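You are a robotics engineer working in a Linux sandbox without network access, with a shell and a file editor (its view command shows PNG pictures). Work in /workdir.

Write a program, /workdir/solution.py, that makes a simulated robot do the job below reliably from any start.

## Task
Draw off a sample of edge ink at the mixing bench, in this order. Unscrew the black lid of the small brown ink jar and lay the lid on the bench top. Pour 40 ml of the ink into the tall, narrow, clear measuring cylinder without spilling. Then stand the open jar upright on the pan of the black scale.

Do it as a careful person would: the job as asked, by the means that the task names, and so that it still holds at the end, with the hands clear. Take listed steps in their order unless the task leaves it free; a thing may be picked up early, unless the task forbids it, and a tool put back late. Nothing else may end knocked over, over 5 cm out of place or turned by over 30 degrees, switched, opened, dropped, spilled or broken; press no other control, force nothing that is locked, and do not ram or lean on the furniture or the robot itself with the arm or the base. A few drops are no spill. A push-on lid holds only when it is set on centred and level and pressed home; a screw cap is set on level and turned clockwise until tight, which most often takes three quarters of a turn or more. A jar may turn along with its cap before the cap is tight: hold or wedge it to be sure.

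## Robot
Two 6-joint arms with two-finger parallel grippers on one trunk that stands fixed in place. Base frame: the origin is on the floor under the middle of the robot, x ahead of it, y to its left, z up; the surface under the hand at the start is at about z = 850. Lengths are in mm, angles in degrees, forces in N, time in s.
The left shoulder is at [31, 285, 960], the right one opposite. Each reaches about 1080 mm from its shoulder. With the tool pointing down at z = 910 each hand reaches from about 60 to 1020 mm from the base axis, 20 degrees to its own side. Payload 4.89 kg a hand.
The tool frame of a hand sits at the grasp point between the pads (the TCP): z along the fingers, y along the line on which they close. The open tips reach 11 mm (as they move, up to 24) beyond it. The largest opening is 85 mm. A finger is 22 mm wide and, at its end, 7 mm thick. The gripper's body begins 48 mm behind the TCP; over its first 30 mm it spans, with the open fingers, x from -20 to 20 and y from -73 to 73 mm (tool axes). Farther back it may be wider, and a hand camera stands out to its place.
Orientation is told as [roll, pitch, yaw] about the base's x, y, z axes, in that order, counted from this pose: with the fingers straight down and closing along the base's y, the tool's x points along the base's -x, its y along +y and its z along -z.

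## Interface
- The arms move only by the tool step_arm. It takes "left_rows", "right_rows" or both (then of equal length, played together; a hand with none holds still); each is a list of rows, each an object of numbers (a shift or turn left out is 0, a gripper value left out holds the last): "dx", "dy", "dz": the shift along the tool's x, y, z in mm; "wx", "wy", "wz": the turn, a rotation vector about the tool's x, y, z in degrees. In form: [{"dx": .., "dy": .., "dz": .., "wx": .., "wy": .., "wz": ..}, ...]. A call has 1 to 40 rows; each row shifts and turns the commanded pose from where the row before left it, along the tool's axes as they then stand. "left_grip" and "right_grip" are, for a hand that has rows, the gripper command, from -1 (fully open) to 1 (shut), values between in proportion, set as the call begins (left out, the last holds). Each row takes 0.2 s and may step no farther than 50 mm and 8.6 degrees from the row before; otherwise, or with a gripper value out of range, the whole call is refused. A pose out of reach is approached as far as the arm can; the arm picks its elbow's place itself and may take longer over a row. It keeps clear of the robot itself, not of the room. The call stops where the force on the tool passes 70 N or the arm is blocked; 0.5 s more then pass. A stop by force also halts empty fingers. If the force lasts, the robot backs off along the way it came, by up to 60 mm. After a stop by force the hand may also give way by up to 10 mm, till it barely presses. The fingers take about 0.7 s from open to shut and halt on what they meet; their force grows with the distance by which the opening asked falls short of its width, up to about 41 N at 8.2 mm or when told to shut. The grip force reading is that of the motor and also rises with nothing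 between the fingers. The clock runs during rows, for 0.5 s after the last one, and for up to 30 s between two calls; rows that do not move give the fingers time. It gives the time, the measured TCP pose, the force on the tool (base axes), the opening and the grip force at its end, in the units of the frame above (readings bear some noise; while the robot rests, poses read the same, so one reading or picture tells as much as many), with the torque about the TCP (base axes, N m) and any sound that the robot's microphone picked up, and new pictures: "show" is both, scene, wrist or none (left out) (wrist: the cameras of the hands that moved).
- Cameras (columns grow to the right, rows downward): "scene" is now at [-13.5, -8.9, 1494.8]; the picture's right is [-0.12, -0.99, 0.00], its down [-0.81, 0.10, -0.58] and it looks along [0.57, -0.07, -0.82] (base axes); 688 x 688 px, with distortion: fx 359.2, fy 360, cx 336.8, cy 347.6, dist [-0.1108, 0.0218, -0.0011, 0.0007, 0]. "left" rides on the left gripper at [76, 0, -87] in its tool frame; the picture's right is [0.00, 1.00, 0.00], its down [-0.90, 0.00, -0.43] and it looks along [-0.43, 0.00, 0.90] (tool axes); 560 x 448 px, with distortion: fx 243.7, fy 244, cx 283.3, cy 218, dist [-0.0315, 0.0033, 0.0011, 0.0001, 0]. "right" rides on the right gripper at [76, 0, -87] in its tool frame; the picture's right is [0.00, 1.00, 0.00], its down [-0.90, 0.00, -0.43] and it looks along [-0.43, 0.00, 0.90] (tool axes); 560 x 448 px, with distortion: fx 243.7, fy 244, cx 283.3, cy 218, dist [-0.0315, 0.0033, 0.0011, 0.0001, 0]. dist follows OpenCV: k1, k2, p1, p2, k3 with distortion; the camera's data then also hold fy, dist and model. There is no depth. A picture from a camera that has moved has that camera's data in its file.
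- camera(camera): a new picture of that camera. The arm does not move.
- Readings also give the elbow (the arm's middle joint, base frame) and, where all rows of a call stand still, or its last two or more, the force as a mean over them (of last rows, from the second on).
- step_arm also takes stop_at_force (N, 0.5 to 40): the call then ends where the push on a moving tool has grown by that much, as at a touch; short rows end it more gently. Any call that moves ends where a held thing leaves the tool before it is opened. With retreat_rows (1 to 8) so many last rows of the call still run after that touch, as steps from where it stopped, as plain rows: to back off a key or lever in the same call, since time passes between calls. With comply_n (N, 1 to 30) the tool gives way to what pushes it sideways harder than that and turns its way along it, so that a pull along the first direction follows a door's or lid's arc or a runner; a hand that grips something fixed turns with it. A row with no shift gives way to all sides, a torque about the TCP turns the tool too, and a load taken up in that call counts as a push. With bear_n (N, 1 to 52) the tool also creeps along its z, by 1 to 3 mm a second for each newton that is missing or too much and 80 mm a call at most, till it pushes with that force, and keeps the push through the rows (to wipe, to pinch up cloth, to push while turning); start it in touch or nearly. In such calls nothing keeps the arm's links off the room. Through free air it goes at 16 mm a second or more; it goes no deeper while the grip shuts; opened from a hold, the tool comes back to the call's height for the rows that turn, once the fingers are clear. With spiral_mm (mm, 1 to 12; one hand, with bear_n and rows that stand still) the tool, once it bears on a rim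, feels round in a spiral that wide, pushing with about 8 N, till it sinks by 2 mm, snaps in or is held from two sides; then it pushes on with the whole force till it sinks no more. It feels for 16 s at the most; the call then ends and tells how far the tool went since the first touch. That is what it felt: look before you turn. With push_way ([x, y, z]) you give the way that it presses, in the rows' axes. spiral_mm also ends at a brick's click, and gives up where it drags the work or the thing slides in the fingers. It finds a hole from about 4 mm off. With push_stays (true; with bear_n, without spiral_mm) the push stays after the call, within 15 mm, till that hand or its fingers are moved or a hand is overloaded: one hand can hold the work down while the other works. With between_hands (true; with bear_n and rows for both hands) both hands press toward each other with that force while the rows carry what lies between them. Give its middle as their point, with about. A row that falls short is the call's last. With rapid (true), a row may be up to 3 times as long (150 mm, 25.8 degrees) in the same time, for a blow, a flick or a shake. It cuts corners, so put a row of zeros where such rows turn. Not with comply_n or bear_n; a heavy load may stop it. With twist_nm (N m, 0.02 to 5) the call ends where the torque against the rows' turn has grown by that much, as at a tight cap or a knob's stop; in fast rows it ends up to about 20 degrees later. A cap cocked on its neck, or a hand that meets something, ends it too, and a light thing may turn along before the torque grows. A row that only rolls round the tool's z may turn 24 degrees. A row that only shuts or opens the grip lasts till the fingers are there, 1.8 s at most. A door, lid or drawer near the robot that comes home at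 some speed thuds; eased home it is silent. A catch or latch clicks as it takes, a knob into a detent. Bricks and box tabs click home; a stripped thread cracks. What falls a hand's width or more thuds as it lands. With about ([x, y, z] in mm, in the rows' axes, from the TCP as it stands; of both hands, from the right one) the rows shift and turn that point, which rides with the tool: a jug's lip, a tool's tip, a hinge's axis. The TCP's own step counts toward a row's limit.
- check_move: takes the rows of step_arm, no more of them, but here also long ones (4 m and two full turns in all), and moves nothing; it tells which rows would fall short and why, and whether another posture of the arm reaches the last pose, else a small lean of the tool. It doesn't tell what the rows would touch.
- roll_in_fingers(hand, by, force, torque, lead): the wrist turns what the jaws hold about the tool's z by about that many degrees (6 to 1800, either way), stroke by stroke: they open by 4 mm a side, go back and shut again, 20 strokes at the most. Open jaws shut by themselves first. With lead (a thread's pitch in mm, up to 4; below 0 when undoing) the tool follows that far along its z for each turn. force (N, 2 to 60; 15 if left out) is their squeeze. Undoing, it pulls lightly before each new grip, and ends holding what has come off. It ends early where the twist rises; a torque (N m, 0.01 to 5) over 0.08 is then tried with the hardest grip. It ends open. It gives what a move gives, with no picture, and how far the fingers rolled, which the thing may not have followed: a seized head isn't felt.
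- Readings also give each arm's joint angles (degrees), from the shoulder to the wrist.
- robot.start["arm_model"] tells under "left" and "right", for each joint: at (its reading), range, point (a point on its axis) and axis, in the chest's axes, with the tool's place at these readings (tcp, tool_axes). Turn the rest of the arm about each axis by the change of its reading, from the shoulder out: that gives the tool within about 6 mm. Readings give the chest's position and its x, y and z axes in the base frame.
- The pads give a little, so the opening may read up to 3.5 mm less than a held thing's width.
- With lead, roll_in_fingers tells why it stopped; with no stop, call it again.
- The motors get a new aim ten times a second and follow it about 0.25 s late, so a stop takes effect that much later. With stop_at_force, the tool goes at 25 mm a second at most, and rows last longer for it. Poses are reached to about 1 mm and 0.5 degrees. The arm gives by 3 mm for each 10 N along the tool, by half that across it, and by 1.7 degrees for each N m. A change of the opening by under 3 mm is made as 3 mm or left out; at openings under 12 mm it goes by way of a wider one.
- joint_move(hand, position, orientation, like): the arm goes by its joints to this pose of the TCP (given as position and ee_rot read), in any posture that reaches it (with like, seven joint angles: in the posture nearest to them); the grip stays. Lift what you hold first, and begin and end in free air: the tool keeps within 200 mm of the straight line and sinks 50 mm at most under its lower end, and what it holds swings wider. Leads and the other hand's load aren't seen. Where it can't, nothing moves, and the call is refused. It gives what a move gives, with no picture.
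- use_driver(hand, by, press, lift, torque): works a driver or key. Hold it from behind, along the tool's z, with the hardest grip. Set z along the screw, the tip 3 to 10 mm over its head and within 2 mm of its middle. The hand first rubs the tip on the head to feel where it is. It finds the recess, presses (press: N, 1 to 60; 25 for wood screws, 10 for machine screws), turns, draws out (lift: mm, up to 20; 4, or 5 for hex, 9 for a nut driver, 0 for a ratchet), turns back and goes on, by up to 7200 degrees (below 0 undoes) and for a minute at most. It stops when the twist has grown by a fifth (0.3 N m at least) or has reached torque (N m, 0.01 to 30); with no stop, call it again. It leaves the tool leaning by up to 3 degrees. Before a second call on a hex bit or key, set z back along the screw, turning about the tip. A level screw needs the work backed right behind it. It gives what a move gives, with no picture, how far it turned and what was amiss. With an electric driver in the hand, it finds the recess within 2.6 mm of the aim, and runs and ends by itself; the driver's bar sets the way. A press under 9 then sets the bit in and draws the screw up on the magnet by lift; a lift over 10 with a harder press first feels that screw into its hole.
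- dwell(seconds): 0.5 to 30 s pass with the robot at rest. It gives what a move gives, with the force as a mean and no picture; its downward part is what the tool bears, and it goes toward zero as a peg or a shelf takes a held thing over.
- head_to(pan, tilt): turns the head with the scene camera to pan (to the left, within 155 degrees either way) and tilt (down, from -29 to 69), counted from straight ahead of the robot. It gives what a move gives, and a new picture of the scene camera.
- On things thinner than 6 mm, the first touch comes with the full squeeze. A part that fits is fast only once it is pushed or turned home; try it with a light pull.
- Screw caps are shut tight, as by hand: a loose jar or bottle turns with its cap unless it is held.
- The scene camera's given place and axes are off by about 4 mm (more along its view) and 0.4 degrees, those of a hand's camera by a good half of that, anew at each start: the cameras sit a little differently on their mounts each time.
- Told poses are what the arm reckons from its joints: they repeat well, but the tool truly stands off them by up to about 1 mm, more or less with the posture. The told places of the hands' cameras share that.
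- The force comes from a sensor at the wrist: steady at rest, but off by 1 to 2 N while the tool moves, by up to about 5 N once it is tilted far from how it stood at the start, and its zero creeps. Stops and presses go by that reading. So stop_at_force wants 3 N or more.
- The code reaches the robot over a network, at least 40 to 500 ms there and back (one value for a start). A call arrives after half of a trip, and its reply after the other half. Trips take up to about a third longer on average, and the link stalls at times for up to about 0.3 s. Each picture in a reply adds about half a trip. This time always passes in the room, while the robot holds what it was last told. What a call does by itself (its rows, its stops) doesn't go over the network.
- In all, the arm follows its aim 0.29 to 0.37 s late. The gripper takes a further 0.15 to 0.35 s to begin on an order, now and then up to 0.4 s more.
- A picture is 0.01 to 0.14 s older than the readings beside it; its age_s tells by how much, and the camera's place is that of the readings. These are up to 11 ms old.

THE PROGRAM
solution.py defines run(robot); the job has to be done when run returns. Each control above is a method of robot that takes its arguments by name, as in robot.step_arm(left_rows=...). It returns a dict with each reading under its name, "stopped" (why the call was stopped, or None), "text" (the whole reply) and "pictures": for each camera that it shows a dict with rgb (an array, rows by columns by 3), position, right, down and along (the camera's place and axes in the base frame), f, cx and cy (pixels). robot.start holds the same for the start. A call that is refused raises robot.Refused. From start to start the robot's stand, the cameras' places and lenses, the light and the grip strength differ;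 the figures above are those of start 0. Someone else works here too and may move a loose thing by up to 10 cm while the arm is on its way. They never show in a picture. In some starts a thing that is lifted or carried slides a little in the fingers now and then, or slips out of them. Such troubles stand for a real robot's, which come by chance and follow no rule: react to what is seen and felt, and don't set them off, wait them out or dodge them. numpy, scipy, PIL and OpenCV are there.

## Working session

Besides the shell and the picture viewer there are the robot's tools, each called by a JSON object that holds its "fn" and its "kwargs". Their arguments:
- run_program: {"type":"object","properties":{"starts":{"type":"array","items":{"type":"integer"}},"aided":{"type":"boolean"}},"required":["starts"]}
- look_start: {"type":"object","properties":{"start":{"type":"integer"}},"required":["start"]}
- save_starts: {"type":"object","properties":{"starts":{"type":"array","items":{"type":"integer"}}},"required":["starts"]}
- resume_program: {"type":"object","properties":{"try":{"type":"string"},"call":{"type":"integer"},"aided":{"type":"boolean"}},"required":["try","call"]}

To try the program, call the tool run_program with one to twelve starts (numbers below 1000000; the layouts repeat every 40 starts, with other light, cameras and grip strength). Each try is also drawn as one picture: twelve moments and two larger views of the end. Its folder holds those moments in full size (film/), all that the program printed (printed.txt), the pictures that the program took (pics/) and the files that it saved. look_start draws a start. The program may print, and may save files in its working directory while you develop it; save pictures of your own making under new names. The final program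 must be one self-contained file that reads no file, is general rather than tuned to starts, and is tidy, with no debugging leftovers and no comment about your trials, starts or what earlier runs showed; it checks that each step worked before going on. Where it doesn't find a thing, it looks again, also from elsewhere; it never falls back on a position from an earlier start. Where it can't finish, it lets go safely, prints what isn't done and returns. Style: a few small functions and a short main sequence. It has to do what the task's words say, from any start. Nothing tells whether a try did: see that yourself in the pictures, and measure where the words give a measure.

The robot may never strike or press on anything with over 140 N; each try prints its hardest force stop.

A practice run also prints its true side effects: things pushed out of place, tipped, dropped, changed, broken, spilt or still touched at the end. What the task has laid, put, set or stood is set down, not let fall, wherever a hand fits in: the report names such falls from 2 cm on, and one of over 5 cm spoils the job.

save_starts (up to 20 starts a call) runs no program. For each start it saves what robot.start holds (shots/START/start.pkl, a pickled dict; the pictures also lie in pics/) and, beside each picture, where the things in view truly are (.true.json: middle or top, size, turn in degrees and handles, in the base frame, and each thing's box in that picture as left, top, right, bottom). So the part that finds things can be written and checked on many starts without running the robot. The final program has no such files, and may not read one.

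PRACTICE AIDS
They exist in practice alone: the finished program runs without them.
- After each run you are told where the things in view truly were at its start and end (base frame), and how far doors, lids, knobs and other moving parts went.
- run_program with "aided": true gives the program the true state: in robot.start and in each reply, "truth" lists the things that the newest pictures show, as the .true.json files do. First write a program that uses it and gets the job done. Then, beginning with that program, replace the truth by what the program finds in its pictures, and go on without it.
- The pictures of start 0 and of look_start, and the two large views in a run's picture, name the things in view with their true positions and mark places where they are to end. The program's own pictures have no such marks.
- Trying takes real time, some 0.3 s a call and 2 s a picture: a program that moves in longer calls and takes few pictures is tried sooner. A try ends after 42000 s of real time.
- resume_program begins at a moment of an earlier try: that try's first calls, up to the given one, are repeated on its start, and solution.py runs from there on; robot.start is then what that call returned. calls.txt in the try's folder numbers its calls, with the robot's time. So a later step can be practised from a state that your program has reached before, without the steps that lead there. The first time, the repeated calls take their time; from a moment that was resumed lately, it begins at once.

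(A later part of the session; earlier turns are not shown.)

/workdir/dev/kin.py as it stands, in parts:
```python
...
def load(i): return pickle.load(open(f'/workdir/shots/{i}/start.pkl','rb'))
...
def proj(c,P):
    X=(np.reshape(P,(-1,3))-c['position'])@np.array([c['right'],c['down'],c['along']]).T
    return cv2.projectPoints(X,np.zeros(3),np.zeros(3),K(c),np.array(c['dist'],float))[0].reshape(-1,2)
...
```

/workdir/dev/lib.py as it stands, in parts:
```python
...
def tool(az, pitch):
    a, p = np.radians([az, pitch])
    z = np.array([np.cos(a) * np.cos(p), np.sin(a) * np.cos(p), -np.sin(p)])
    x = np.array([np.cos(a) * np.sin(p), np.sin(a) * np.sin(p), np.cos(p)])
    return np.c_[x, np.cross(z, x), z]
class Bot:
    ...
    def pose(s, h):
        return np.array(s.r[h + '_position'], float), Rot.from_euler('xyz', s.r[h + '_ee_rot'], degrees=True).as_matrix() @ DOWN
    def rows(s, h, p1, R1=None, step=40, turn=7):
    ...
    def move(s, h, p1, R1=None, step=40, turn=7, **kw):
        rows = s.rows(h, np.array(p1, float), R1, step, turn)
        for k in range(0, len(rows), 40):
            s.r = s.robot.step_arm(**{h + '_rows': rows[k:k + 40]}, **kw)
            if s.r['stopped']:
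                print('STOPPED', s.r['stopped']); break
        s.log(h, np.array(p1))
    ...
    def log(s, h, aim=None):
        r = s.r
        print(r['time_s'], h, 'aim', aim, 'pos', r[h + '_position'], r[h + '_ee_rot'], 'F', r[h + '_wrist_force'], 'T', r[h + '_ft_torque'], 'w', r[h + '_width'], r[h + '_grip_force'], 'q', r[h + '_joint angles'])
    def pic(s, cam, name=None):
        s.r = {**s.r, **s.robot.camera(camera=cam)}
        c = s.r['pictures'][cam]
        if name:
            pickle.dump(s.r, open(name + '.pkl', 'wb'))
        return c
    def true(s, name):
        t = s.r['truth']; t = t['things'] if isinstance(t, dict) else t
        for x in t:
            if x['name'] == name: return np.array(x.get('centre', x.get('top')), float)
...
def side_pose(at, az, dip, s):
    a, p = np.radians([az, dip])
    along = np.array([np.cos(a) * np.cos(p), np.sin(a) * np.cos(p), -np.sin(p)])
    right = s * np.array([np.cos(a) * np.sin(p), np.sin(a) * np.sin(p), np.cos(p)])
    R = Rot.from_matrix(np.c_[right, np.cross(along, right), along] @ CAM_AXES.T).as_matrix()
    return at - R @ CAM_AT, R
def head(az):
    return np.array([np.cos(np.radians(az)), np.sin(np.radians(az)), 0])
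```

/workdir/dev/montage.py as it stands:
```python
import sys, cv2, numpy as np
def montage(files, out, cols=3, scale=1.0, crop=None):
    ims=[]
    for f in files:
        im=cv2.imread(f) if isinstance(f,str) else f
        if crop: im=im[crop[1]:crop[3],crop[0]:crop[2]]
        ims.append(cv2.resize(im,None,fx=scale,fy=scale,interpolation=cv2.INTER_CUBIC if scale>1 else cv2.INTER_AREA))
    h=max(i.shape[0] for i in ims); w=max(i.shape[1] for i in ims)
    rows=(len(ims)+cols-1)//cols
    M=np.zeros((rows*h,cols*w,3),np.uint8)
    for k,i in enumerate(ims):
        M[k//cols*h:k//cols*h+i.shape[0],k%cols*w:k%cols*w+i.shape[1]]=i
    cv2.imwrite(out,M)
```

View /workdir/dev/m.png

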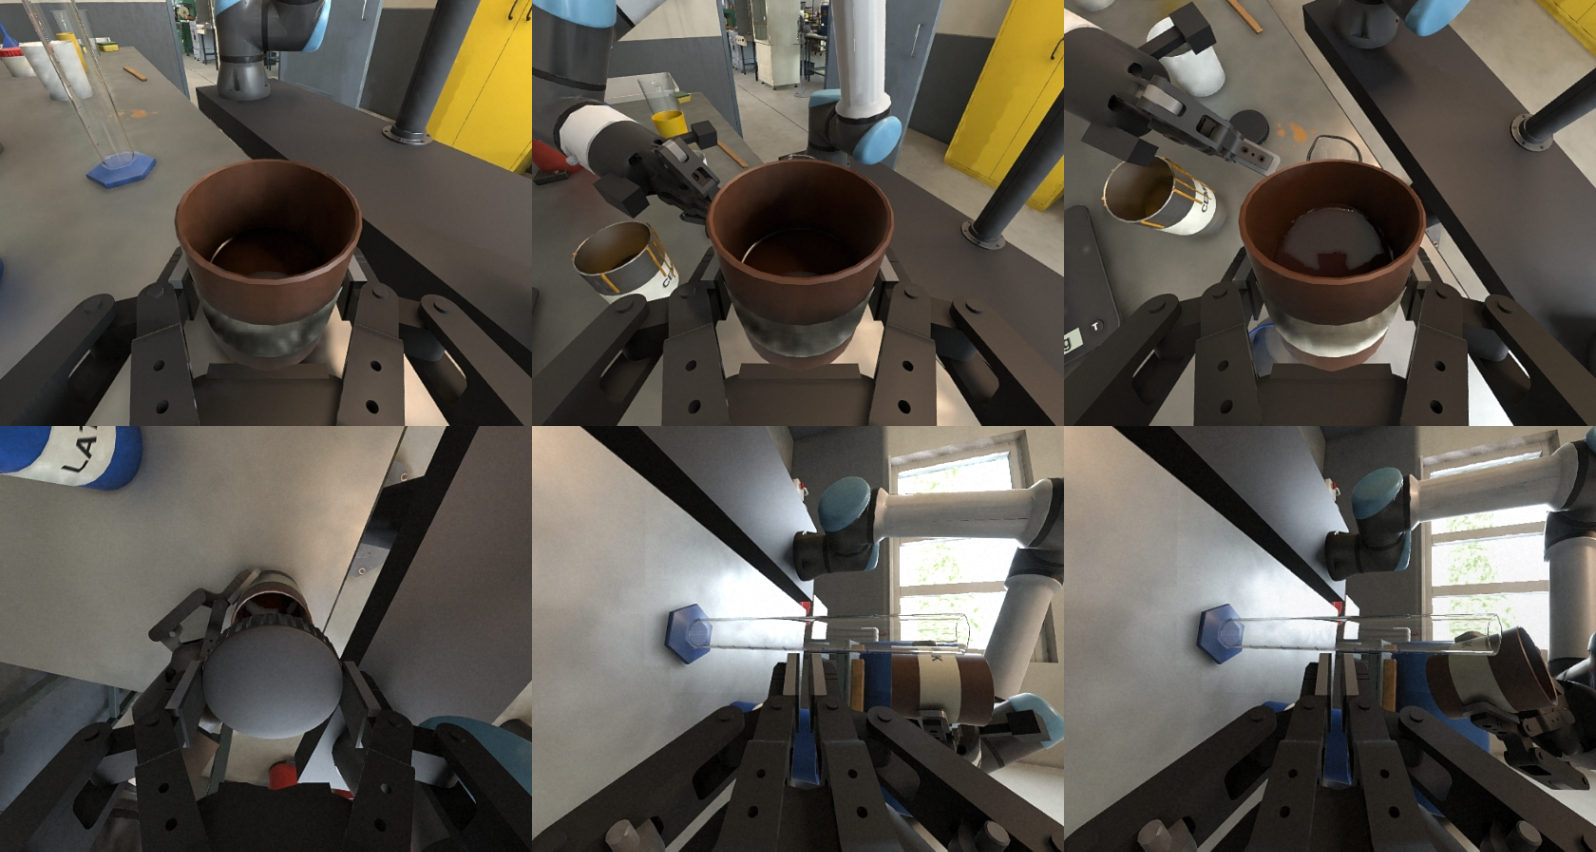

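```bash
cd /workdir && cat > dev/e4.py <<'E'
def run(robot):
    b = Bot(robot)
    b.r = robot.dwell(seconds=0.5)
    cyl = np.array([380, -20, 1100.])
    lip = np.array([47.93, 0.62, 20.24])
    for tilt in (42, 48, 52, 55, 58, 61, 64, 67, 70):
        R1 = tool(-120, 15 + tilt)
        b.move('left', cyl + [0, 0, 16] - 3 * head(-120) - R1 @ lip, R1, step=8, turn=1)
        b.pic('right', f'r{tilt}a'); b.pic('left', f'l{tilt}')
        b.r = robot.dwell(seconds=3)
        b.pic('right', f'r{tilt}b')
        print([l for l in b.r['text'].split('\n') if 'sound' in l], [t for t in b.r['truth'] if 'cyl' in t['name']] if tilt == 70 else '')
E
cat dev/lib.py dev/e4.py > solution.py
```

```text
(no output)
```

{"fn": "resume_program", "kwargs": {"try": "005_start0", "call": 71, "aided": true}}

```text
start 0: the program ran to its end; ended at 211 s after 46 calls; force stops 0; side effects: ink jar tipped; ink jar is still touched; picture: runs/006_start0/film.png
truly, at the start (base frame, mm): edge ink jar middle [320.0, 180.0, 887.0], turned -90.0 degrees; measuring cylinder middle [380.0, -20.0, 975.0], turned 90.0 degrees; mixing scale pan top [790.0, -168.0, 868.0], turned 180.0 degrees; edge ink jar lid middle [320.0, 180.0, 921.0], turned -90.0 degrees
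truly, at the end (base frame, mm): edge ink jar middle [405.0, 23.0, 1133.0], turned -61.0 degrees; measuring cylinder middle [380.0, -20.0, 975.0], turned 90.0 degrees; mixing scale pan top [790.0, -168.0, 868.0], turned 180.0 degrees; cement can middle [550.0, -150.0, 915.0], turned -90.0 degrees; edge ink jar lid middle [421.0, -250.0, 857.0], turned -150.0 degrees; latex beaker middle [500.0, 80.0, 915.0], turned -90.0 degrees; mixing cup middle [450.0, -400.0, 895.0], turned -90.0 degrees; mixing scale tare button middle [735.0, -64.0, 869.0], slid to -0.0 (shut 0.0, open 2.0); mixing scale middle [790.0, -150.0, 859.0], turned 180.0 degrees
truly, parts that move: mixing scale tare button slides from 0 (shut) to 2 (open) mm: -0 at the start, -0 to -0 on the way, -0 at the end
141.3 left aim [ 407.65   26.65 1106.87] pos [406.9, 27.0, 1106.7] [0.2, 32.7, 60.3] F [-1.7, 0.8, -1.8] T [-0.12, -0.22, 0.11] w 62.7 39.9 q [18.6, -0.8, 0.0, 99.9, 91.8, 58.1, 76.7]
[] 
149.6 left aim [ 407.98   27.23 1112.27] pos [407.5, 27.6, 1112.5] [0.0, 26.9, 59.7] F [-0.8, 0.3, -1.8] T [-0.05, -0.13, 0.02] w 62.7 40.2 q [20.9, -0.8, 0.0, 97.9, 92.4, 63.4, 79.5]
[] 
157.6 left aim [ 408.05   27.35 1115.9 ] pos [408.9, 26.8, 1115.8] [-0.2, 23.0, 59.9] F [-0.4, 0.5, -2.4] T [-0.12, -0.06, 0.01] w 62.7 39.9 q [22.7, -0.6, 0.0, 96.7, 93.1, 67.1, 82.1]
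[] 
165.5 left aim [ 408.02   27.29 1118.63] pos [407.6, 28.1, 1118.4] [-0.1, 19.7, 60.0] F [-0.3, -0.2, -1.2] T [0.03, -0.09, -0.01] w 62.7 40.6 q [24.2, -0.6, 0.0, 95.8, 93.2, 70.4, 83.8]
[] 
173.2 left aim [ 407.91   27.11 1121.34] pos [408.6, 26.7, 1121.3] [0.1, 17.4, 60.1] F [0.4, 0.1, -2.4] T [-0.05, 0.07, -0.05] w 62.7 40.0 q [25.4, -0.2, 0.0, 94.6, 92.9, 72.7, 85.2]
[] 
181.1 left aim [ 407.74   26.8  1124.04] pos [407.4, 26.3, 1123.9] [0.1, 13.6, 60.1] F [-1.0, -0.2, -2.0] T [0.01, -0.15, 0.01] w 62.7 40.1 q [27.3, 0.1, 0.0, 93.5, 92.8, 76.4, 87.3]
[] 
188.8 left aim [ 407.49   26.38 1126.72] pos [407.0, 26.7, 1126.4] [0.1, 11.1, 60.1] F [-0.2, 0.4, -1.1] T [-0.05, -0.06, -0.01] w 62.7 40.2 q [28.4, 0.4, 0.0, 92.6, 92.6, 78.9, 88.5]
[] 
196.7 left aim [ 407.18   25.83 1129.37] pos [407.5, 26.0, 1129.4] [-0.1, 8.0, 60.0] F [-0.2, 0.0, -1.4] T [0.0, -0.07, -0.03] w 62.7 40.0 q [30.0, 0.8, 0.0, 91.6, 92.4, 82.0, 90.0]
[] 
204.6 left aim [ 406.79   25.17 1131.99] pos [407.2, 25.2, 1131.8] [0.1, 4.9, 60.0] F [-0.2, 0.6, -1.4] T [-0.08, -0.06, 0.0] w 62.7 40.3 q [31.6, 1.4, 0.0, 90.4, 91.8, 85.1, 91.6]
[] [{'name': 'measuring cylinder', 'centre': [380.0, -20.0, 975.0], 'size': [66.0, 57.0, 250.0], 'yaw': 90.0, 'tilt': 0, 'foot_top_z': [850.0, 1100.0]}]
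```

```bash
cd /workdir && python3 -c "
import sys,glob,pickle; sys.path.insert(0,'dev')
from montage import *
d='runs/006_start0/'
def im(n,c): return pickle.load(open(d+n+'.pkl','rb'))['pictures'][c]['rgb'][:,:,::-1]
T=(52,55,58,61,64,67,70)
A=[np.ascontiguousarray(np.rot90(im(f'r{t}{s}','right')[175:275,120:560],1)) for t in T for s in 'ab']
B=[im(f'l{t}','left')[110:310,183:383] for t in T]
cv2.imwrite('dev/m.png',cv2.resize(np.vstack([np.hstack(A),np.hstack(B)]),None,fx=1.3,fy=1.3,interpolation=cv2.INTER_CUBIC))
"
```

```text
(no output)
```

View /workdir/dev/m.png

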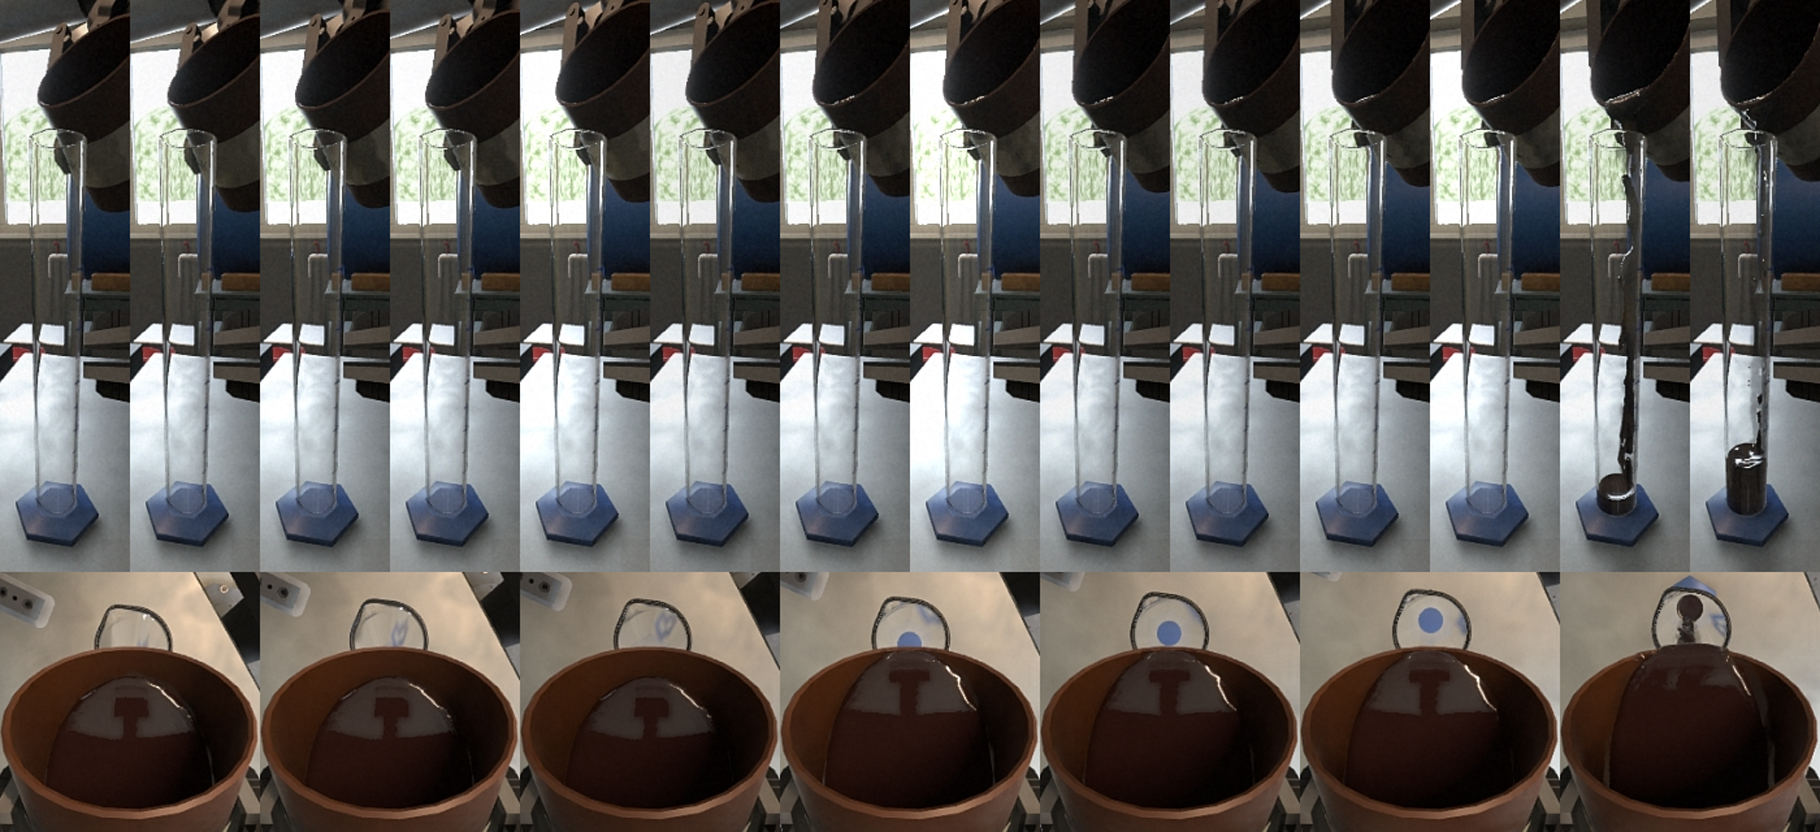

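```bash
cd /workdir && ls -l --time-style=full-iso runs/006_start0/*.pkl | awk '{print $7,$9}' | sort | sed -n '1p;$p'; tail -8 runs/006_start0/calls.txt | tr '\n' ';'; python3 -c "
import sys,glob,pickle; sys.path.insert(0,'dev')
from montage import *
d='runs/006_start0/'
def im(n,c,d=d): return pickle.load(open(d+n+'.pkl','rb'))['pictures'][c]['rgb'][:,:,::-1]
B=[im(f'l{t}','left','runs/005_start0/')[130:310,183:383] for t in (15,25,35)]+[im(f'l{t}','left')[130:310,183:383] for t in (42,48,52)]
B=np.clip(np.hstack(B)*1.0/255,0,1)**0.6*255
A=[np.rot90(im(f'r70{s}','right')[190:265,x:x+100],1) for x in (420,140) for s in 'ab']
A=cv2.resize(np.hstack(A),None,fx=4,fy=4,interpolation=cv2.INTER_CUBIC)
A=(A/255.)**0.7*255
cv2.imwrite('dev/m.png',np.vstack([B,A]).astype(np.uint8))
"
```

```text
06:36:33.058618439 runs/006_start0/r42a.pkl
06:51:33.200872201 runs/006_start0/r70b.pkl
110 197.8 s camera;111 202.0 s dwell;112 202.5 s camera;113 204.6 s step_arm;114 205.0 s camera;115 205.7 s camera;116 209.8 s dwell;117 210.3 s camera;
```

View /workdir/dev/m.png

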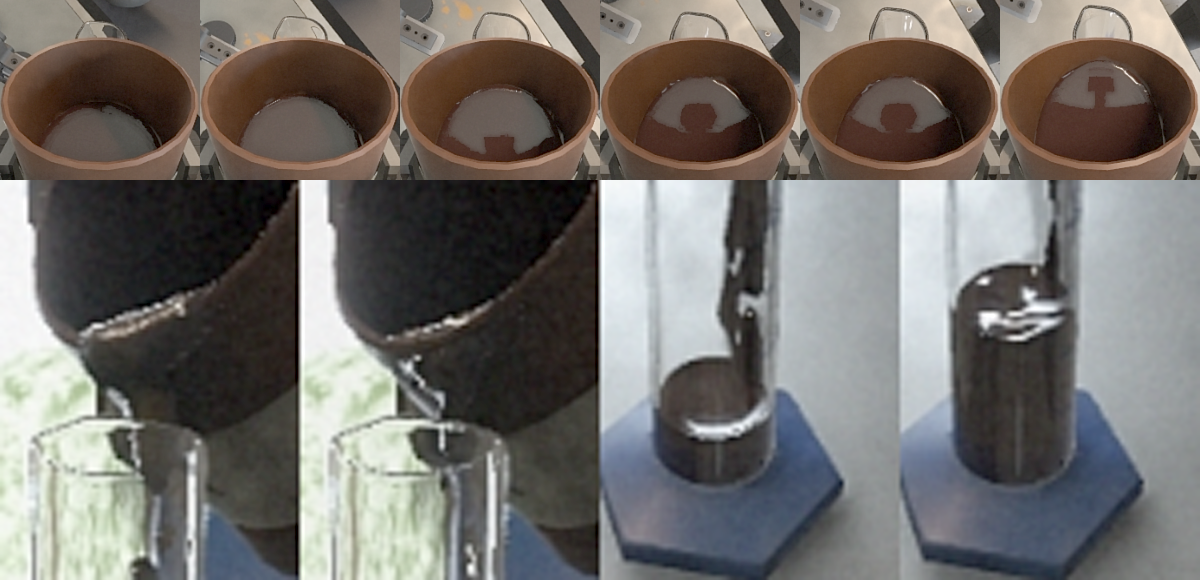

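```bash
cd /workdir && ls -l --time-style=full-iso runs/006_start0/*.pkl | awk '{print substr($7,1,8),$9}' | sort | sed 's/runs.006_start0.//' | tr '\n' ';'; echo; ls -l --time-style=full-iso runs/005_start0/*.pkl runs/005_start0/solution.py runs/005_start0/film.png runs/006_start0/solution.py runs/006_start0/film.png| awk '{print substr($7,1,8),$9}' | sort | tr '\n' ';'
python3 - <<'E'
import sys; sys.path.insert(0,'dev')
from kin import *
c=pickle.load(open('runs/006_start0/r70b.pkl','rb'))['pictures']['right']
print(c['position'])
for z in (850,856,860,880,900,910,920,1100): print(z,proj(c,[380,-20,z]), proj(c,[[380-13,-22,z],[380+13,-18,z]])[:,1])
E
```

```text
06:36:33 r42a.pkl;06:36:37 l42.pkl;06:36:54 r42b.pkl;06:37:05 r48a.pkl;06:37:08 l48.pkl;06:37:24 r48b.pkl;06:38:45 r52a.pkl;06:38:48 l52.pkl;06:39:05 r52b.pkl;06:39:13 r55a.pkl;06:39:16 l55.pkl;06:39:30 r55b.pkl;06:39:38 r58a.pkl;06:39:41 l58.pkl;06:39:56 r58b.pkl;06:41:07 r61a.pkl;06:41:10 l61.pkl;06:41:26 r61b.pkl;06:41:35 r64a.pkl;06:41:38 l64.pkl;06:41:54 r64b.pkl;06:42:05 r67a.pkl;06:42:08 l67.pkl;06:42:29 r67b.pkl;06:44:30 r70a.pkl;06:45:34 l70.pkl;06:51:33 r70b.pkl;
00:00:00 runs/005_start0/film.png;00:00:00 runs/006_start0/film.png;06:11:25 runs/005_start0/solution.py;06:15:34 runs/005_start0/open.pkl;06:15:37 runs/005_start0/lid.pkl;06:17:11 runs/005_start0/up.pkl;06:17:14 runs/005_start0/side.pkl;06:17:55 runs/005_start0/l15.pkl;06:17:57 runs/005_start0/r15.pkl;06:18:46 runs/005_start0/l25.pkl;06:18:49 runs/005_start0/r25.pkl;06:19:45 runs/005_start0/l35.pkl;06:19:49 runs/005_start0/r35.pkl;06:31:43 runs/006_start0/solution.py;[ 412.  -207.9 1050.5]
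850 [[163.47069042 219.48767777]] [206.65796699 232.35028671]
856 [[167.94527089 219.49313342]] [206.54883244 232.47093794]
860 [[170.97433235 219.49691917]] [206.47522598 232.55252802]
880 [[186.6948854  219.51775016]] [206.09674891 232.97483443]
900 [[203.43385937 219.54206799]] [205.70027992 233.42229693]
910 [[212.21214557 219.55568337]] [205.49505792 233.65600554]
920 [[221.27819354 219.5703584 ]] [205.28505653 233.89666723]
1100 [[449.38451298 220.14119369]] [200.65124422 239.70795205]
```

```bash
cd /workdir
python3 - <<'E'
import sys; sys.path.insert(0,'dev')
from kin import *
from montage import *
def plan(c,z,box,res):
    xs=np.arange(box[0],box[1],res); ys=np.arange(box[2],box[3],res)
    X,Y=np.meshgrid(xs,ys,indexing='ij'); uv=proj(c,np.c_[X.ravel(),Y.ravel(),np.full(X.size,z)]).reshape(*X.shape,2).astype(np.float32)
    return cv2.remap(c['rgb'],uv[...,0],uv[...,1],cv2.INTER_LINEAR)[::-1,::-1,::-1]
ims=[plan(load(i)['pictures'][k],860,(150,1000,-450,450),2) for i in (1,8) for k in ('scene','left','right')]
montage(ims,'dev/m.png',3,1)
E
```

```text
(no output)
```

View /workdir/dev/m.png

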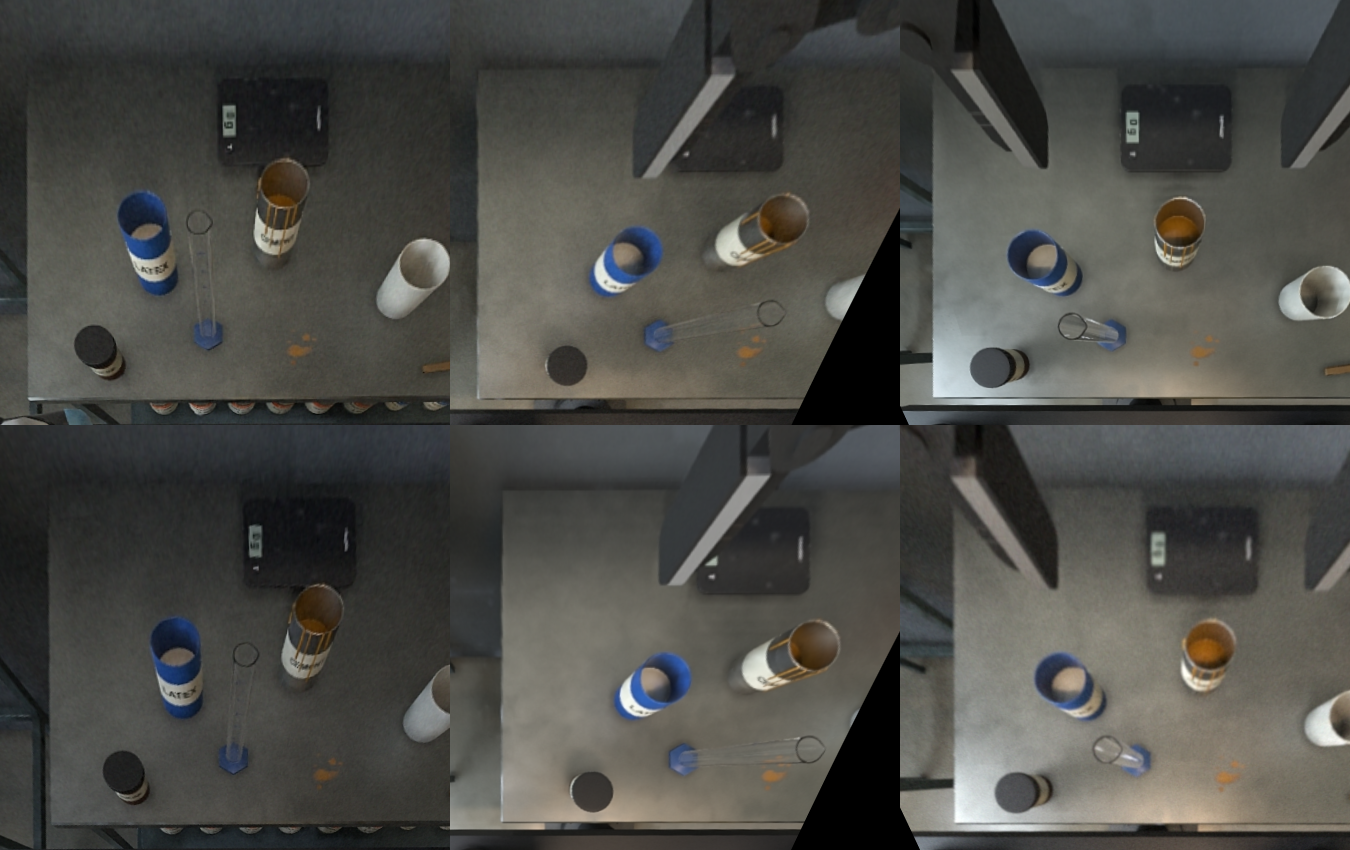

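```bash
cd /workdir && cat > dev/p1_head.py <<'E'
"""Open the ink jar, pour 40 ml into the measuring cylinder, stand the jar on the scale.

The left hand holds the jar from the side throughout. The right hand unscrews
the lid and then serves as a camera. Millimetres and degrees, base frame.
"""
import cv2
import numpy as np
from scipy.optimize import minimize
from scipy.spatial.transform import Rotation

BENCH = 850.0
JAR_RADIUS, JAR_BORE, JAR_HEIGHT = 32.0, 29.8, 75.0
LID_RADIUS, LID_HEIGHT, LID_TOP = 35.7, 14.0, BENCH + 78.0
FOOT_RADIUS, FOOT_TOP = 30.5, BENCH + 6.0
RIM_RADIUS, RIM_TOP = 14.3, BENCH + 250.0
SCALE_HALF, SCALE_TOP, PAN_SHIFT = (85.0, 110.0), BENCH + 18.0, 18.0
WORK_MIDDLE, WORK_HALF = (560.0, 0.0), 420.0

UP = np.array([0.0, 0.0, 1.0])
FINGERS_DOWN = np.diag([-1.0, 1.0, -1.0])


class Failed(Exception):
    """A step could not be done."""


def heading(azimuth):
    return np.array([np.cos(np.radians(azimuth)), np.sin(np.radians(azimuth)), 0.0])


def at_height(point, z):
    return np.array([point[0], point[1], z], float)


def tool_axes(azimuth, dip):
    """Fingers point along the azimuth, dipped below level, with the camera on top."""
    c, s = np.cos(np.radians(dip)), np.sin(np.radians(dip))
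    x, z = s * heading(azimuth) + c * UP, c * heading(azimuth) - s * UP
    return np.column_stack([x, np.cross(z, x), z])

E
cat > dev/p2_see.py <<'E'

# ---------------------------------------------------------------- seeing

class View:
    """A picture, read at the places where points of the room show in it."""

    def __init__(self, picture):
        self.picture = picture
        self.place = np.asarray(picture["position"], float)
        self.axes = np.column_stack([picture[k] for k in ("right", "down", "along")])
        rgb = cv2.GaussianBlur(picture["rgb"].astype(np.float32), (0, 0), 0.7)
        red, green, blue = np.moveaxis(np.log(rgb + 8), 2, 0)
        self.layers = {"light": (red + green + blue) / 3, "warm": red - blue}

    def read(self, layer, points):
        """Values of a layer at the points; NaN outside the picture."""
        local = (points - self.place) @ self.axes
        x, y = np.moveaxis(local[..., :2] / np.maximum(local[..., 2:], 1.0), -1, 0)
        k1, k2, p1, p2, k3 = self.picture["dist"]
        r2 = x * x + y * y
        gain = 1 + r2 * (k1 + r2 * (k2 + r2 * k3))
        u = self.picture["f"] * (x * gain + 2 * p1 * x * y + p2 * (r2 + 2 * x * x)) + self.picture["cx"]
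        v = self.picture["fy"] * (y * gain + 2 * p2 * x * y + p1 * (r2 + 2 * y * y)) + self.picture["cy"]
        return map_coordinates(self.layers[layer], [v, u], order=1, cval=np.nan)

    def edge(self, layer, points, gaps, scale):
        """How well, from -1 to 1, the layer rises outward across an outline."""
        rise = self.read(layer, points + gaps) - self.read(layer, points - gaps)
        return np.nan_to_num(np.tanh(rise / scale)).mean(-1)

    def line(self, points, gaps, scale):
        """How well, from -1 to 1, a thin dark line follows an outline."""
        beside = np.minimum(self.read("light", points + gaps), self.read("light", points - gaps))
        return np.nan_to_num(np.tanh((beside - self.read("light", points)) / scale)).mean(-1)


def spokes(count, first=0.0, last=360.0):
    return np.array([heading(a) for a in np.linspace(first, last, count, endpoint=False)])


def grid(middle, half, step):
    offsets = np.arange(-half, half + step / 2, step)
    x, y = np.meshgrid(middle[0] + offsets, middle[1] + offsets, indexing="ij")
    return np.stack([x, y, np.full_like(x, middle[2])], -1)


def locate(match, views, middle, half, step=4.0):
    """Best place for match(view, places, blur) in a level square, and its score."""
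    places = grid(middle, half, step).reshape(-1, 1, 3)
    scores = np.mean([match(view, places, step) for view in views], 0)
    best, score = places[scores.argmax(), 0], scores.max()
    for blur in (step / 2, step / 4):
        places = grid(best, 2 * blur, blur / 3).reshape(-1, 1, 3)
        best = places[np.sum([match(view, places, blur) for view in views], 0).argmax(), 0]
    return best, score


def match_lid(view, places, blur):
    out = spokes(32)
    rough = np.nan_to_num(view.read("light", places + 22 * out[::2]).std(-1))
    return view.edge("light", places + LID_RADIUS * out, blur * out, 0.4) - rough


def match_foot(view, places, blur):
    out = spokes(24)
    return view.edge("warm", places + FOOT_RADIUS * out, (blur + 2) * out, 0.5)


def match_rim(view, places, blur):
    out = spokes(24)
    return view.line(places + RIM_RADIUS * out, (blur + 1.5) * out, 0.2)


def match_scale(view, places, blur, turn=0.0):
    along, across = heading(turn), heading(turn + 90)
    points, gaps = [], []
    for out, side, (reach, length) in ((along, across, SCALE_HALF), (across, along, SCALE_HALF[::-1])):
        for sign in (-1, 1):
            points += [sign * reach * out + t * length * side for t in np.linspace(-0.8, 0.8, 8)]
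            gaps += [sign * (blur + 2) * out] * 8
    return view.edge("light", places + np.array(points), np.array(gaps), 0.3)

E
sed -i 's/^from scipy.optimize import minimize/from scipy.ndimage import map_coordinates\nfrom scipy.optimize import minimize/' dev/p1_head.py
cat > dev/t1.py <<'E'
import sys,json,time; sys.path.insert(0,'dev')
from kin import load
exec(open('dev/p1_head.py').read()+open('dev/p2_see.py').read())
np.set_printoptions(precision=1,suppress=True,linewidth=170)
def second(match,views,z,best,step):
    P=grid(at_height(WORK_MIDDLE,z),WORK_HALF,step).reshape(-1,1,3); s=np.mean([match(v,P,step) for v in views],0)
    s[np.linalg.norm(P[:,0]-best,axis=1)<60]=-1; return s.max(),P[s.argmax(),0,:2]
for i in range(0,20):
    s=load(i); V=[View(s['pictures'][k]) for k in ('scene','left','right')]
    T={t['name']:np.array(t.get('centre',t.get('top'))) for t in json.load(open(f'shots/{i}/pics/000_scene.true.json'))['things']}
    out=[]
    for m,z,n,st in ((match_lid,LID_TOP,'edge ink jar',4),(match_foot,FOOT_TOP,'measuring cylinder',4),(match_scale,SCALE_TOP,'mixing scale pan',6)):
        p,sc=locate(m,V,at_height(WORK_MIDDLE,z),WORK_HALF,st)
        s2=second(m,V,z,p,st)
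        out.append(f"{(p-T[n])[:2]} {sc:.2f}/{s2[0]:.2f}")
    print(i,' | '.join(out))
E
time python3 dev/t1.py
```

```text
0 [-2.7 -1.3] 0.74/0.17 | [-3.  2.] 0.62/0.32 | [-7.5 22.5] 0.51/0.31
1 [-1.7 -4. ] 0.67/0.18 | [-1. -0.] 0.65/0.34 | [-4.5 19. ] 0.52/0.28
2 [ 1.  -1.7] 0.77/0.22 | [ 0.7 -0.7] 0.67/0.38 | [ 0.  16.5] 0.62/0.36
3 [-3.3 -1.3] 0.82/0.13 | [-1.3  2.7] 0.67/0.29 | [-4.  21.5] 0.58/0.32
4 [1.  2.3] 0.57/0.18 | [1.7 4.7] 0.58/0.34 | [-7.5 23. ] 0.46/0.26
5 [-2.7 -2. ] 0.64/0.18 | [-0.3  1. ] 0.62/0.31 | [-5.  18.5] 0.56/0.27
6 [1.7 1.3] 0.55/0.15 | [-1.7  1.3] 0.64/0.31 | [-8.5 19.5] 0.52/0.32
7 [ 1.7 -2. ] 0.77/0.16 | [0.  0.3] 0.67/0.29 | [-3.5 18. ] 0.68/0.31
8 [-0.3 -1. ] 0.72/0.19 | [1.  0.7] 0.65/0.31 | [-1.5 17.5] 0.50/0.26
9 [-3.7 -3. ] 0.70/0.16 | [-2. -1.] 0.65/0.34 | [-9. 17.] 0.60/0.38
10 [1.3 1. ] 0.56/0.20 | [-0.7  2.7] 0.63/0.30 | [-7.5 21. ] 0.62/0.27
11 [0.  0.3] 0.64/0.16 | [0.3 0.3] 0.57/0.37 | [-1. 18.] 0.58/0.30
12 [ 1.3 -4.3] 0.71/0.16 | [-1.3 -2. ] 0.66/0.25 | [-4.5 13.5] 0.56/0.30
13 [ 1.  -5.7] 0.60/0.16 | [-1.7 -2.7] 0.65/0.35 | [-3.  13.5] 0.59/0.29
14 [-0.7 -2. ] 0.82/0.16 | [-0.3  1.3] 0.65/0.33 | [-3.5 20. ] 0.59/0.29
15 [-1.3 -0.7] 0.62/0.21 | [-2.7  3. ] 0.61/0.32 | [-0.5 20. ] 0.49/0.29
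16 [-4.   0.3] 0.70/0.20 | [-3.7  3. ] 0.66/0.28 | [-9.5 21. ] 0.66/0.27
17 [-1.7 -5.7] 0.85/0.13 | [-1. -2.] 0.64/0.41 | [-3. 18.] 0.54/0.28
18 [-0.3 -2.7] 0.68/0.17 | [-2.3  2. ] 0.65/0.31 | [-8.5 21. ] 0.60/0.34
19 [-2.3 -3. ] 0.78/0.15 | [-3.   0.3] 0.64/0.40 | [-8. 18.] 0.54/0.23
real	1m39.676s
user	1m23.825s
sys	0m14.194s
```

```bash
cd /workdir && cat > dev/t2.py <<'E'
import sys,json,time,pickle; sys.path.insert(0,'dev')
from kin import proj
exec(open('dev/p1_head.py').read()+open('dev/p2_see.py').read())
np.set_printoptions(precision=1,suppress=True,linewidth=170)
def pose(r,h): return np.array(r[h+'_position']),Rotation.from_euler('xyz',r[h+'_ee_rot'],degrees=True).as_matrix()@FINGERS_DOWN
F=['runs/005_start0/'+n for n in ('open','up','l15','l25','l35')]+['runs/006_start0/l%d'%t for t in (42,52,61,67,70)]
ims=[]
for f in F:
    r=pickle.load(open(f+'.pkl','rb')); v=View(r['pictures']['left']); p,R=pose(r,'left')
    def ring(x):
        A=R@tool_axes(0,15+x[3]).T
        return p+R@x[:3],A
    def sc(x,b,ro=32,ri=29.8):
        c,A=ring(x); o=spokes(48)@A.T; fo=spokes(24,-90,90)@A.T
        return -(v.edge('light',c+ri*o,b*o,0.4)+0.7*v.edge('warm',c+ro*fo,-b*fo,0.6))
    x=np.array([39.6,0,-10.6,0])
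    for b in (2,1,0.5):
        x=minimize(sc,x,args=(b,),method='Nelder-Mead',options=dict(initial_simplex=np.vstack([x,x+b*np.eye(4)]),xatol=0.03,fatol=1e-3)).x
    ri=min(np.arange(28.5,31,0.1),key=lambda q:sc(x,0.5,32,q)); ro=min(np.arange(31,33,0.1),key=lambda q:sc(x,0.5,q))
    c,A=ring(x)
    out=spokes(24,-120-85,-120+85)
    res=[]
    for rr in (13.5,14,14.5,15):
        m=lambda view,places,blur: view.line(places+rr*out,(blur+1)*out,0.3)
        q,s=locate(m,[v],np.array([380,-20,1100.]),20,1.5); res.append(f'{q[:2]} {s:.2f}')
    print(f[-4:],x,round(sc(x,0.5),2),round(ri,1),round(ro,1),'lip',c+32*A[:,0],res[1:])
    im=cv2.resize(r['pictures']['left']['rgb'][:,:,::-1],None,fx=3,fy=3,interpolation=cv2.INTER_CUBIC)
    for P in (c+29.8*spokes(48)@A.T,c+32*spokes(24,-90,90)@A.T,q+14.3*out):
        for u in proj(v.picture,P): cv2.circle(im,tuple(int(round(t*3+1)) for t in u),1,(0,255,0),-1)
    ims.append(im[330:930,520:1170])
cv2.imwrite('dev/m.png',np.hstack([ims[0],ims[8]]))
E
python3 dev/t2.py
```

```text
open [ 40.5   0.1 -12.3   0.9] -0.92 29.8 31.9 lip [305.1 153.3 927.2] ['[357.8 -42.2] 0.00', '[357.8 -42.2] 0.00', '[357.8 -42.2] 0.00']
0/up [ 40.8   0.1 -12.5   0.5] -1.03 29.8 32.1 lip [ 403.9   19.3 1131.4] ['[377.6 -26. ] 0.15', '[378.4 -25.9] 0.07', '[378.2 -25.1] 0.15']
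/l15 [ 40.5  -0.1 -12.5   0.6] -1.01 29.8 32.4 lip [ 394.3    2.2 1127.4] ['[377.4 -23.9] 0.10', '[377.4 -23.2] 0.13', '[377.5 -22.6] 0.08']
/l25 [ 41.1   0.1 -13.   -0. ] -1.01 29.7 32.3 lip [ 388.5   -6.  1124.9] ['[379.1 -22.4] 0.57', '[379.4 -21.9] 0.66', '[379.6 -21.2] 0.63']
/l35 [ 40.4  -0.1 -12.    0.3] -1.1 29.9 31.8 lip [ 384.9  -13.9 1119.6] ['[379.2 -22. ] 0.71', '[379.6 -21.2] 0.78', '[379.9 -20.6] 0.63']
/l42 [ 40.8  -0.4 -12.3   0.2] -1.13 29.8 31.9 lip [ 381.7  -17.8 1117.6] ['[379.5 -22.2] 0.68', '[379.8 -21.4] 0.75', '[380.1 -20.8] 0.52']
/l52 [ 40.8  -0.2 -11.8   0.4] -1.16 29.9 31.8 lip [ 382.6  -19.1 1117.6] ['[379.4 -22. ] 0.71', '[379.8 -21.1] 0.80', '[380.1 -20.4] 0.58']
/l61 [ 40.8  -0.1 -12.1   0.4] -1.13 29.9 31.8 lip [ 381.4  -19.1 1117.3] ['[379.4 -22. ] 0.74', '[379.8 -21.1] 0.82', '[380.  -20.6] 0.64']
/l67 [ 40.9  -0.3 -11.8   0.5] -1.11 29.9 31.7 lip [ 382.   -18.9 1117.5] ['[379.2 -22.5] 0.81', '[379.5 -22. ] 0.80', '[380. -21.] 0.84']
/l70 [ 40.7   0.2 -11.1   3.9] -0.85 29.9 31.0 lip [ 380.7  -20.2 1117. ] ['[379.1 -22.4] 0.68', '[379.4 -22. ] 0.59', '[379.6 -21.4] 0.72']
```

View /workdir/dev/m.png

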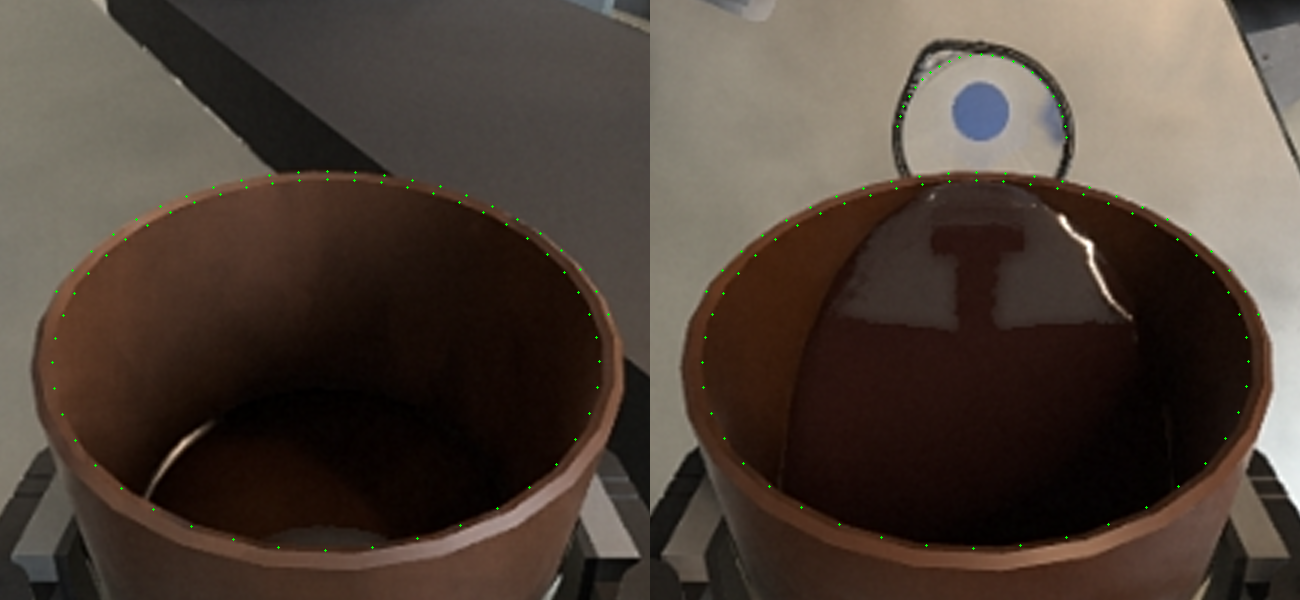

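```bash
cd /workdir && cat > dev/e5.py <<'E'
def run(robot):
    b = Bot(robot)
    cyl = np.array([380, -20, 1100.])
    r = robot.head_to(pan=40, tilt=40); pickle.dump(r, open('h40.pkl', 'wb'))
    b.move('right', [380, -230, 1250], tool(-135, 90), right_grip=0.9)
    for k, (az, d, z, dip) in enumerate([(100, 190, 1050, 20), (95, 140, 1000, 20), (90, 135, 960, 15)]):
        ps, Rs = side_pose(np.array([*cyl[:2], z]) - d * head(az), az, dip, 1)
        if k == 0: b.move('right', [ps[0], ps[1] - 60, 1100], Rs)
        b.move('right', ps, Rs)
        b.pic('right', f'g{k}')
    b.move('right', ps + [0, -60, 80])
    b.move('left', [400, 250, 1200], tool(-110, 90))
    b.pic('left', 'hand')
    b.move('left', [380, 200, 1100], tool(-120, 15), left_grip=0.0)
    for k, (az, d) in enumerate([(-120, 60), (-140, 35)]):
        b.move('left', np.array([*cyl[:2], 1000 - 0 * k]) - 120 * head(az), tool(az, 10))
        b.move('left', np.array([*cyl[:2], 1040]) - d * head(az), tool(az, 0))
        b.pic('left', f'k{k}')
E
cat dev/lib.py dev/e5.py > solution.py
```

```text
(no output)
```

{"fn": "run_program", "kwargs": {"starts": [0]}}

```text
start 0: the program ran to its end; ended at 33 s after 19 calls; force stops 0; side effects: latex jug is still touched; picture: runs/007_start0/film.png
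truly, at the start (base frame, mm): edge ink jar middle [320.0, 180.0, 887.0], turned -90.0 degrees; measuring cylinder middle [380.0, -20.0, 975.0], turned 90.0 degrees; mixing scale pan top [790.0, -168.0, 868.0], turned 180.0 degrees; edge ink jar lid middle [320.0, 180.0, 921.0], turned -90.0 degrees
truly, at the end (base frame, mm): edge ink jar middle [320.0, 180.0, 887.0], turned -90.0 degrees; measuring cylinder middle [375.0, -17.0, 975.0], turned 87.0 degrees; mixing scale pan top [790.0, -168.0, 868.0], turned 180.0 degrees; latex beaker middle [501.0, 31.0, 915.0], turned -100.0 degrees; cement can middle [550.0, -150.0, 915.0], turned -88.0 degrees; edge ink jar lid middle [320.0, 180.0, 921.0], turned -90.0 degrees; mixing cup middle [450.0, -400.0, 895.0], turned -90.0 degrees; mixing scale tare button middle [735.0, -64.0, 869.0], slid to -0.0 (shut 0.0, open 2.0); mixing scale middle [790.0, -150.0, 859.0], turned 180.0 degrees
truly, parts that move: mixing scale tare button slides from 0 (shut) to 2 (open) mm: -0 at the start, -0 to -0 on the way, -0 at the end
4.6 right aim [ 380 -230 1250] pos [379.9, -230.0, 1249.7] [0.3, 0.0, 44.8] F [-0.4, 0.6, 0.1] T [-0.08, -0.05, 0.0] w 4.4 0.0 q [9.5, -16.9, 0.0, 88.2, 71.1, 89.8, -35.4]
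7.9 right aim [ 425.38 -158.75 1100.  ] pos [425.9, -159.0, 1100.5] [71.6, 8.4, 34.4] F [-3.1, -2.2, -0.1] T [0.19, -0.22, -0.49] w 4.4 0.0 q [-6.4, 10.1, 0.0, 96.6, 42.1, 46.6, -63.0]
9.6 right aim [ 425.38  -98.75 1011.94] pos [424.8, -98.5, 1011.2] [71.8, 8.5, 34.3] F [-3.4, -2.0, -0.8] T [0.28, -0.17, -0.52] w 4.4 0.1 q [0.4, 15.9, 0.0, 103.9, 58.3, 40.3, -58.5]
11.8 right aim [413.98 -52.59 961.94] pos [415.9, -54.2, 964.8] [70.6, 7.8, 28.8] F [-3.5, -3.7, 7.3] T [-0.25, -1.0, -0.69] w 4.4 0.1 q [4.4, 16.3, 0.0, 112.1, 75.8, 32.9, -49.0]
14.2 right aim [411.01 -47.51 931.2 ] pos [408.8, -45.9, 929.0] [77.3, 7.2, 24.9] F [-4.6, -2.7, 0.8] T [0.11, -0.26, -0.72] w 4.4 0.0 q [3.6, 20.6, 0.0, 117.0, 77.4, 26.0, -55.3]
16.6 right aim [ 411.01 -107.51 1011.2 ] pos [410.7, -107.6, 1010.7] [77.3, 7.3, 24.8] F [-4.0, -2.3, -0.4] T [0.23, -0.17, -0.62] w 4.4 0.0 q [-4.2, 11.4, 0.0, 113.0, 58.1, 32.9, -62.2]
19.9 left aim [ 400  250 1200] pos [399.8, 250.3, 1200.6] [-0.1, 0.2, 69.8] F [0.4, -0.5, 0.7] T [0.06, 0.03, 0.01] w 85.1 0.0 q [5.8, -17.7, 0.0, 96.3, 78.7, 89.8, 75.5]
23.9 left aim [ 380  200 1100] pos [380.0, 199.9, 1099.6] [1.4, 74.8, 61.7] F [-3.7, 2.4, -1.8] T [-0.24, -0.08, 0.53] w 42.9 0.0 q [-15.6, 1.2, 0.0, 107.9, 40.0, 47.3, 14.9]
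26.1 left aim [ 440.     83.92 1000.  ] pos [439.8, 83.5, 1000.1] [-0.2, 80.0, 59.8] F [-3.1, 2.7, -1.3] T [-0.13, -0.04, 0.47] w 42.9 0.1 q [-0.5, 19.7, 0.0, 105.1, 54.0, 31.9, 16.4]
27.7 left aim [ 410.     31.96 1040.  ] pos [410.0, 32.2, 1039.8] [-32.9, 89.5, 27.0] F [-3.5, 3.1, -2.2] T [-0.19, 0.09, 0.55] w 42.9 0.1 q [5.3, 21.6, 0.0, 101.5, 34.0, 24.9, 0.6]
30.2 left aim [ 471.93   57.13 1000.  ] pos [470.0, 57.2, 1008.0] [1.5, 75.9, 42.6] F [-13.0, 2.1, 30.5] T [1.92, -2.05, 1.01] w 42.9 0.2 q [7.1, 30.9, 0.0, 83.9, 45.4, 43.7, 15.6]
32.0 left aim [ 406.81    2.5  1040.  ] pos [410.3, 6.2, 1039.1] [-167.0, 86.9, -128.3] F [-2.9, 4.6, 1.5] T [0.25, -0.13, 0.67] w 42.9 0.1 q [13.1, 35.2, 0.0, 82.3, 22.7, 38.4, -4.5]
```

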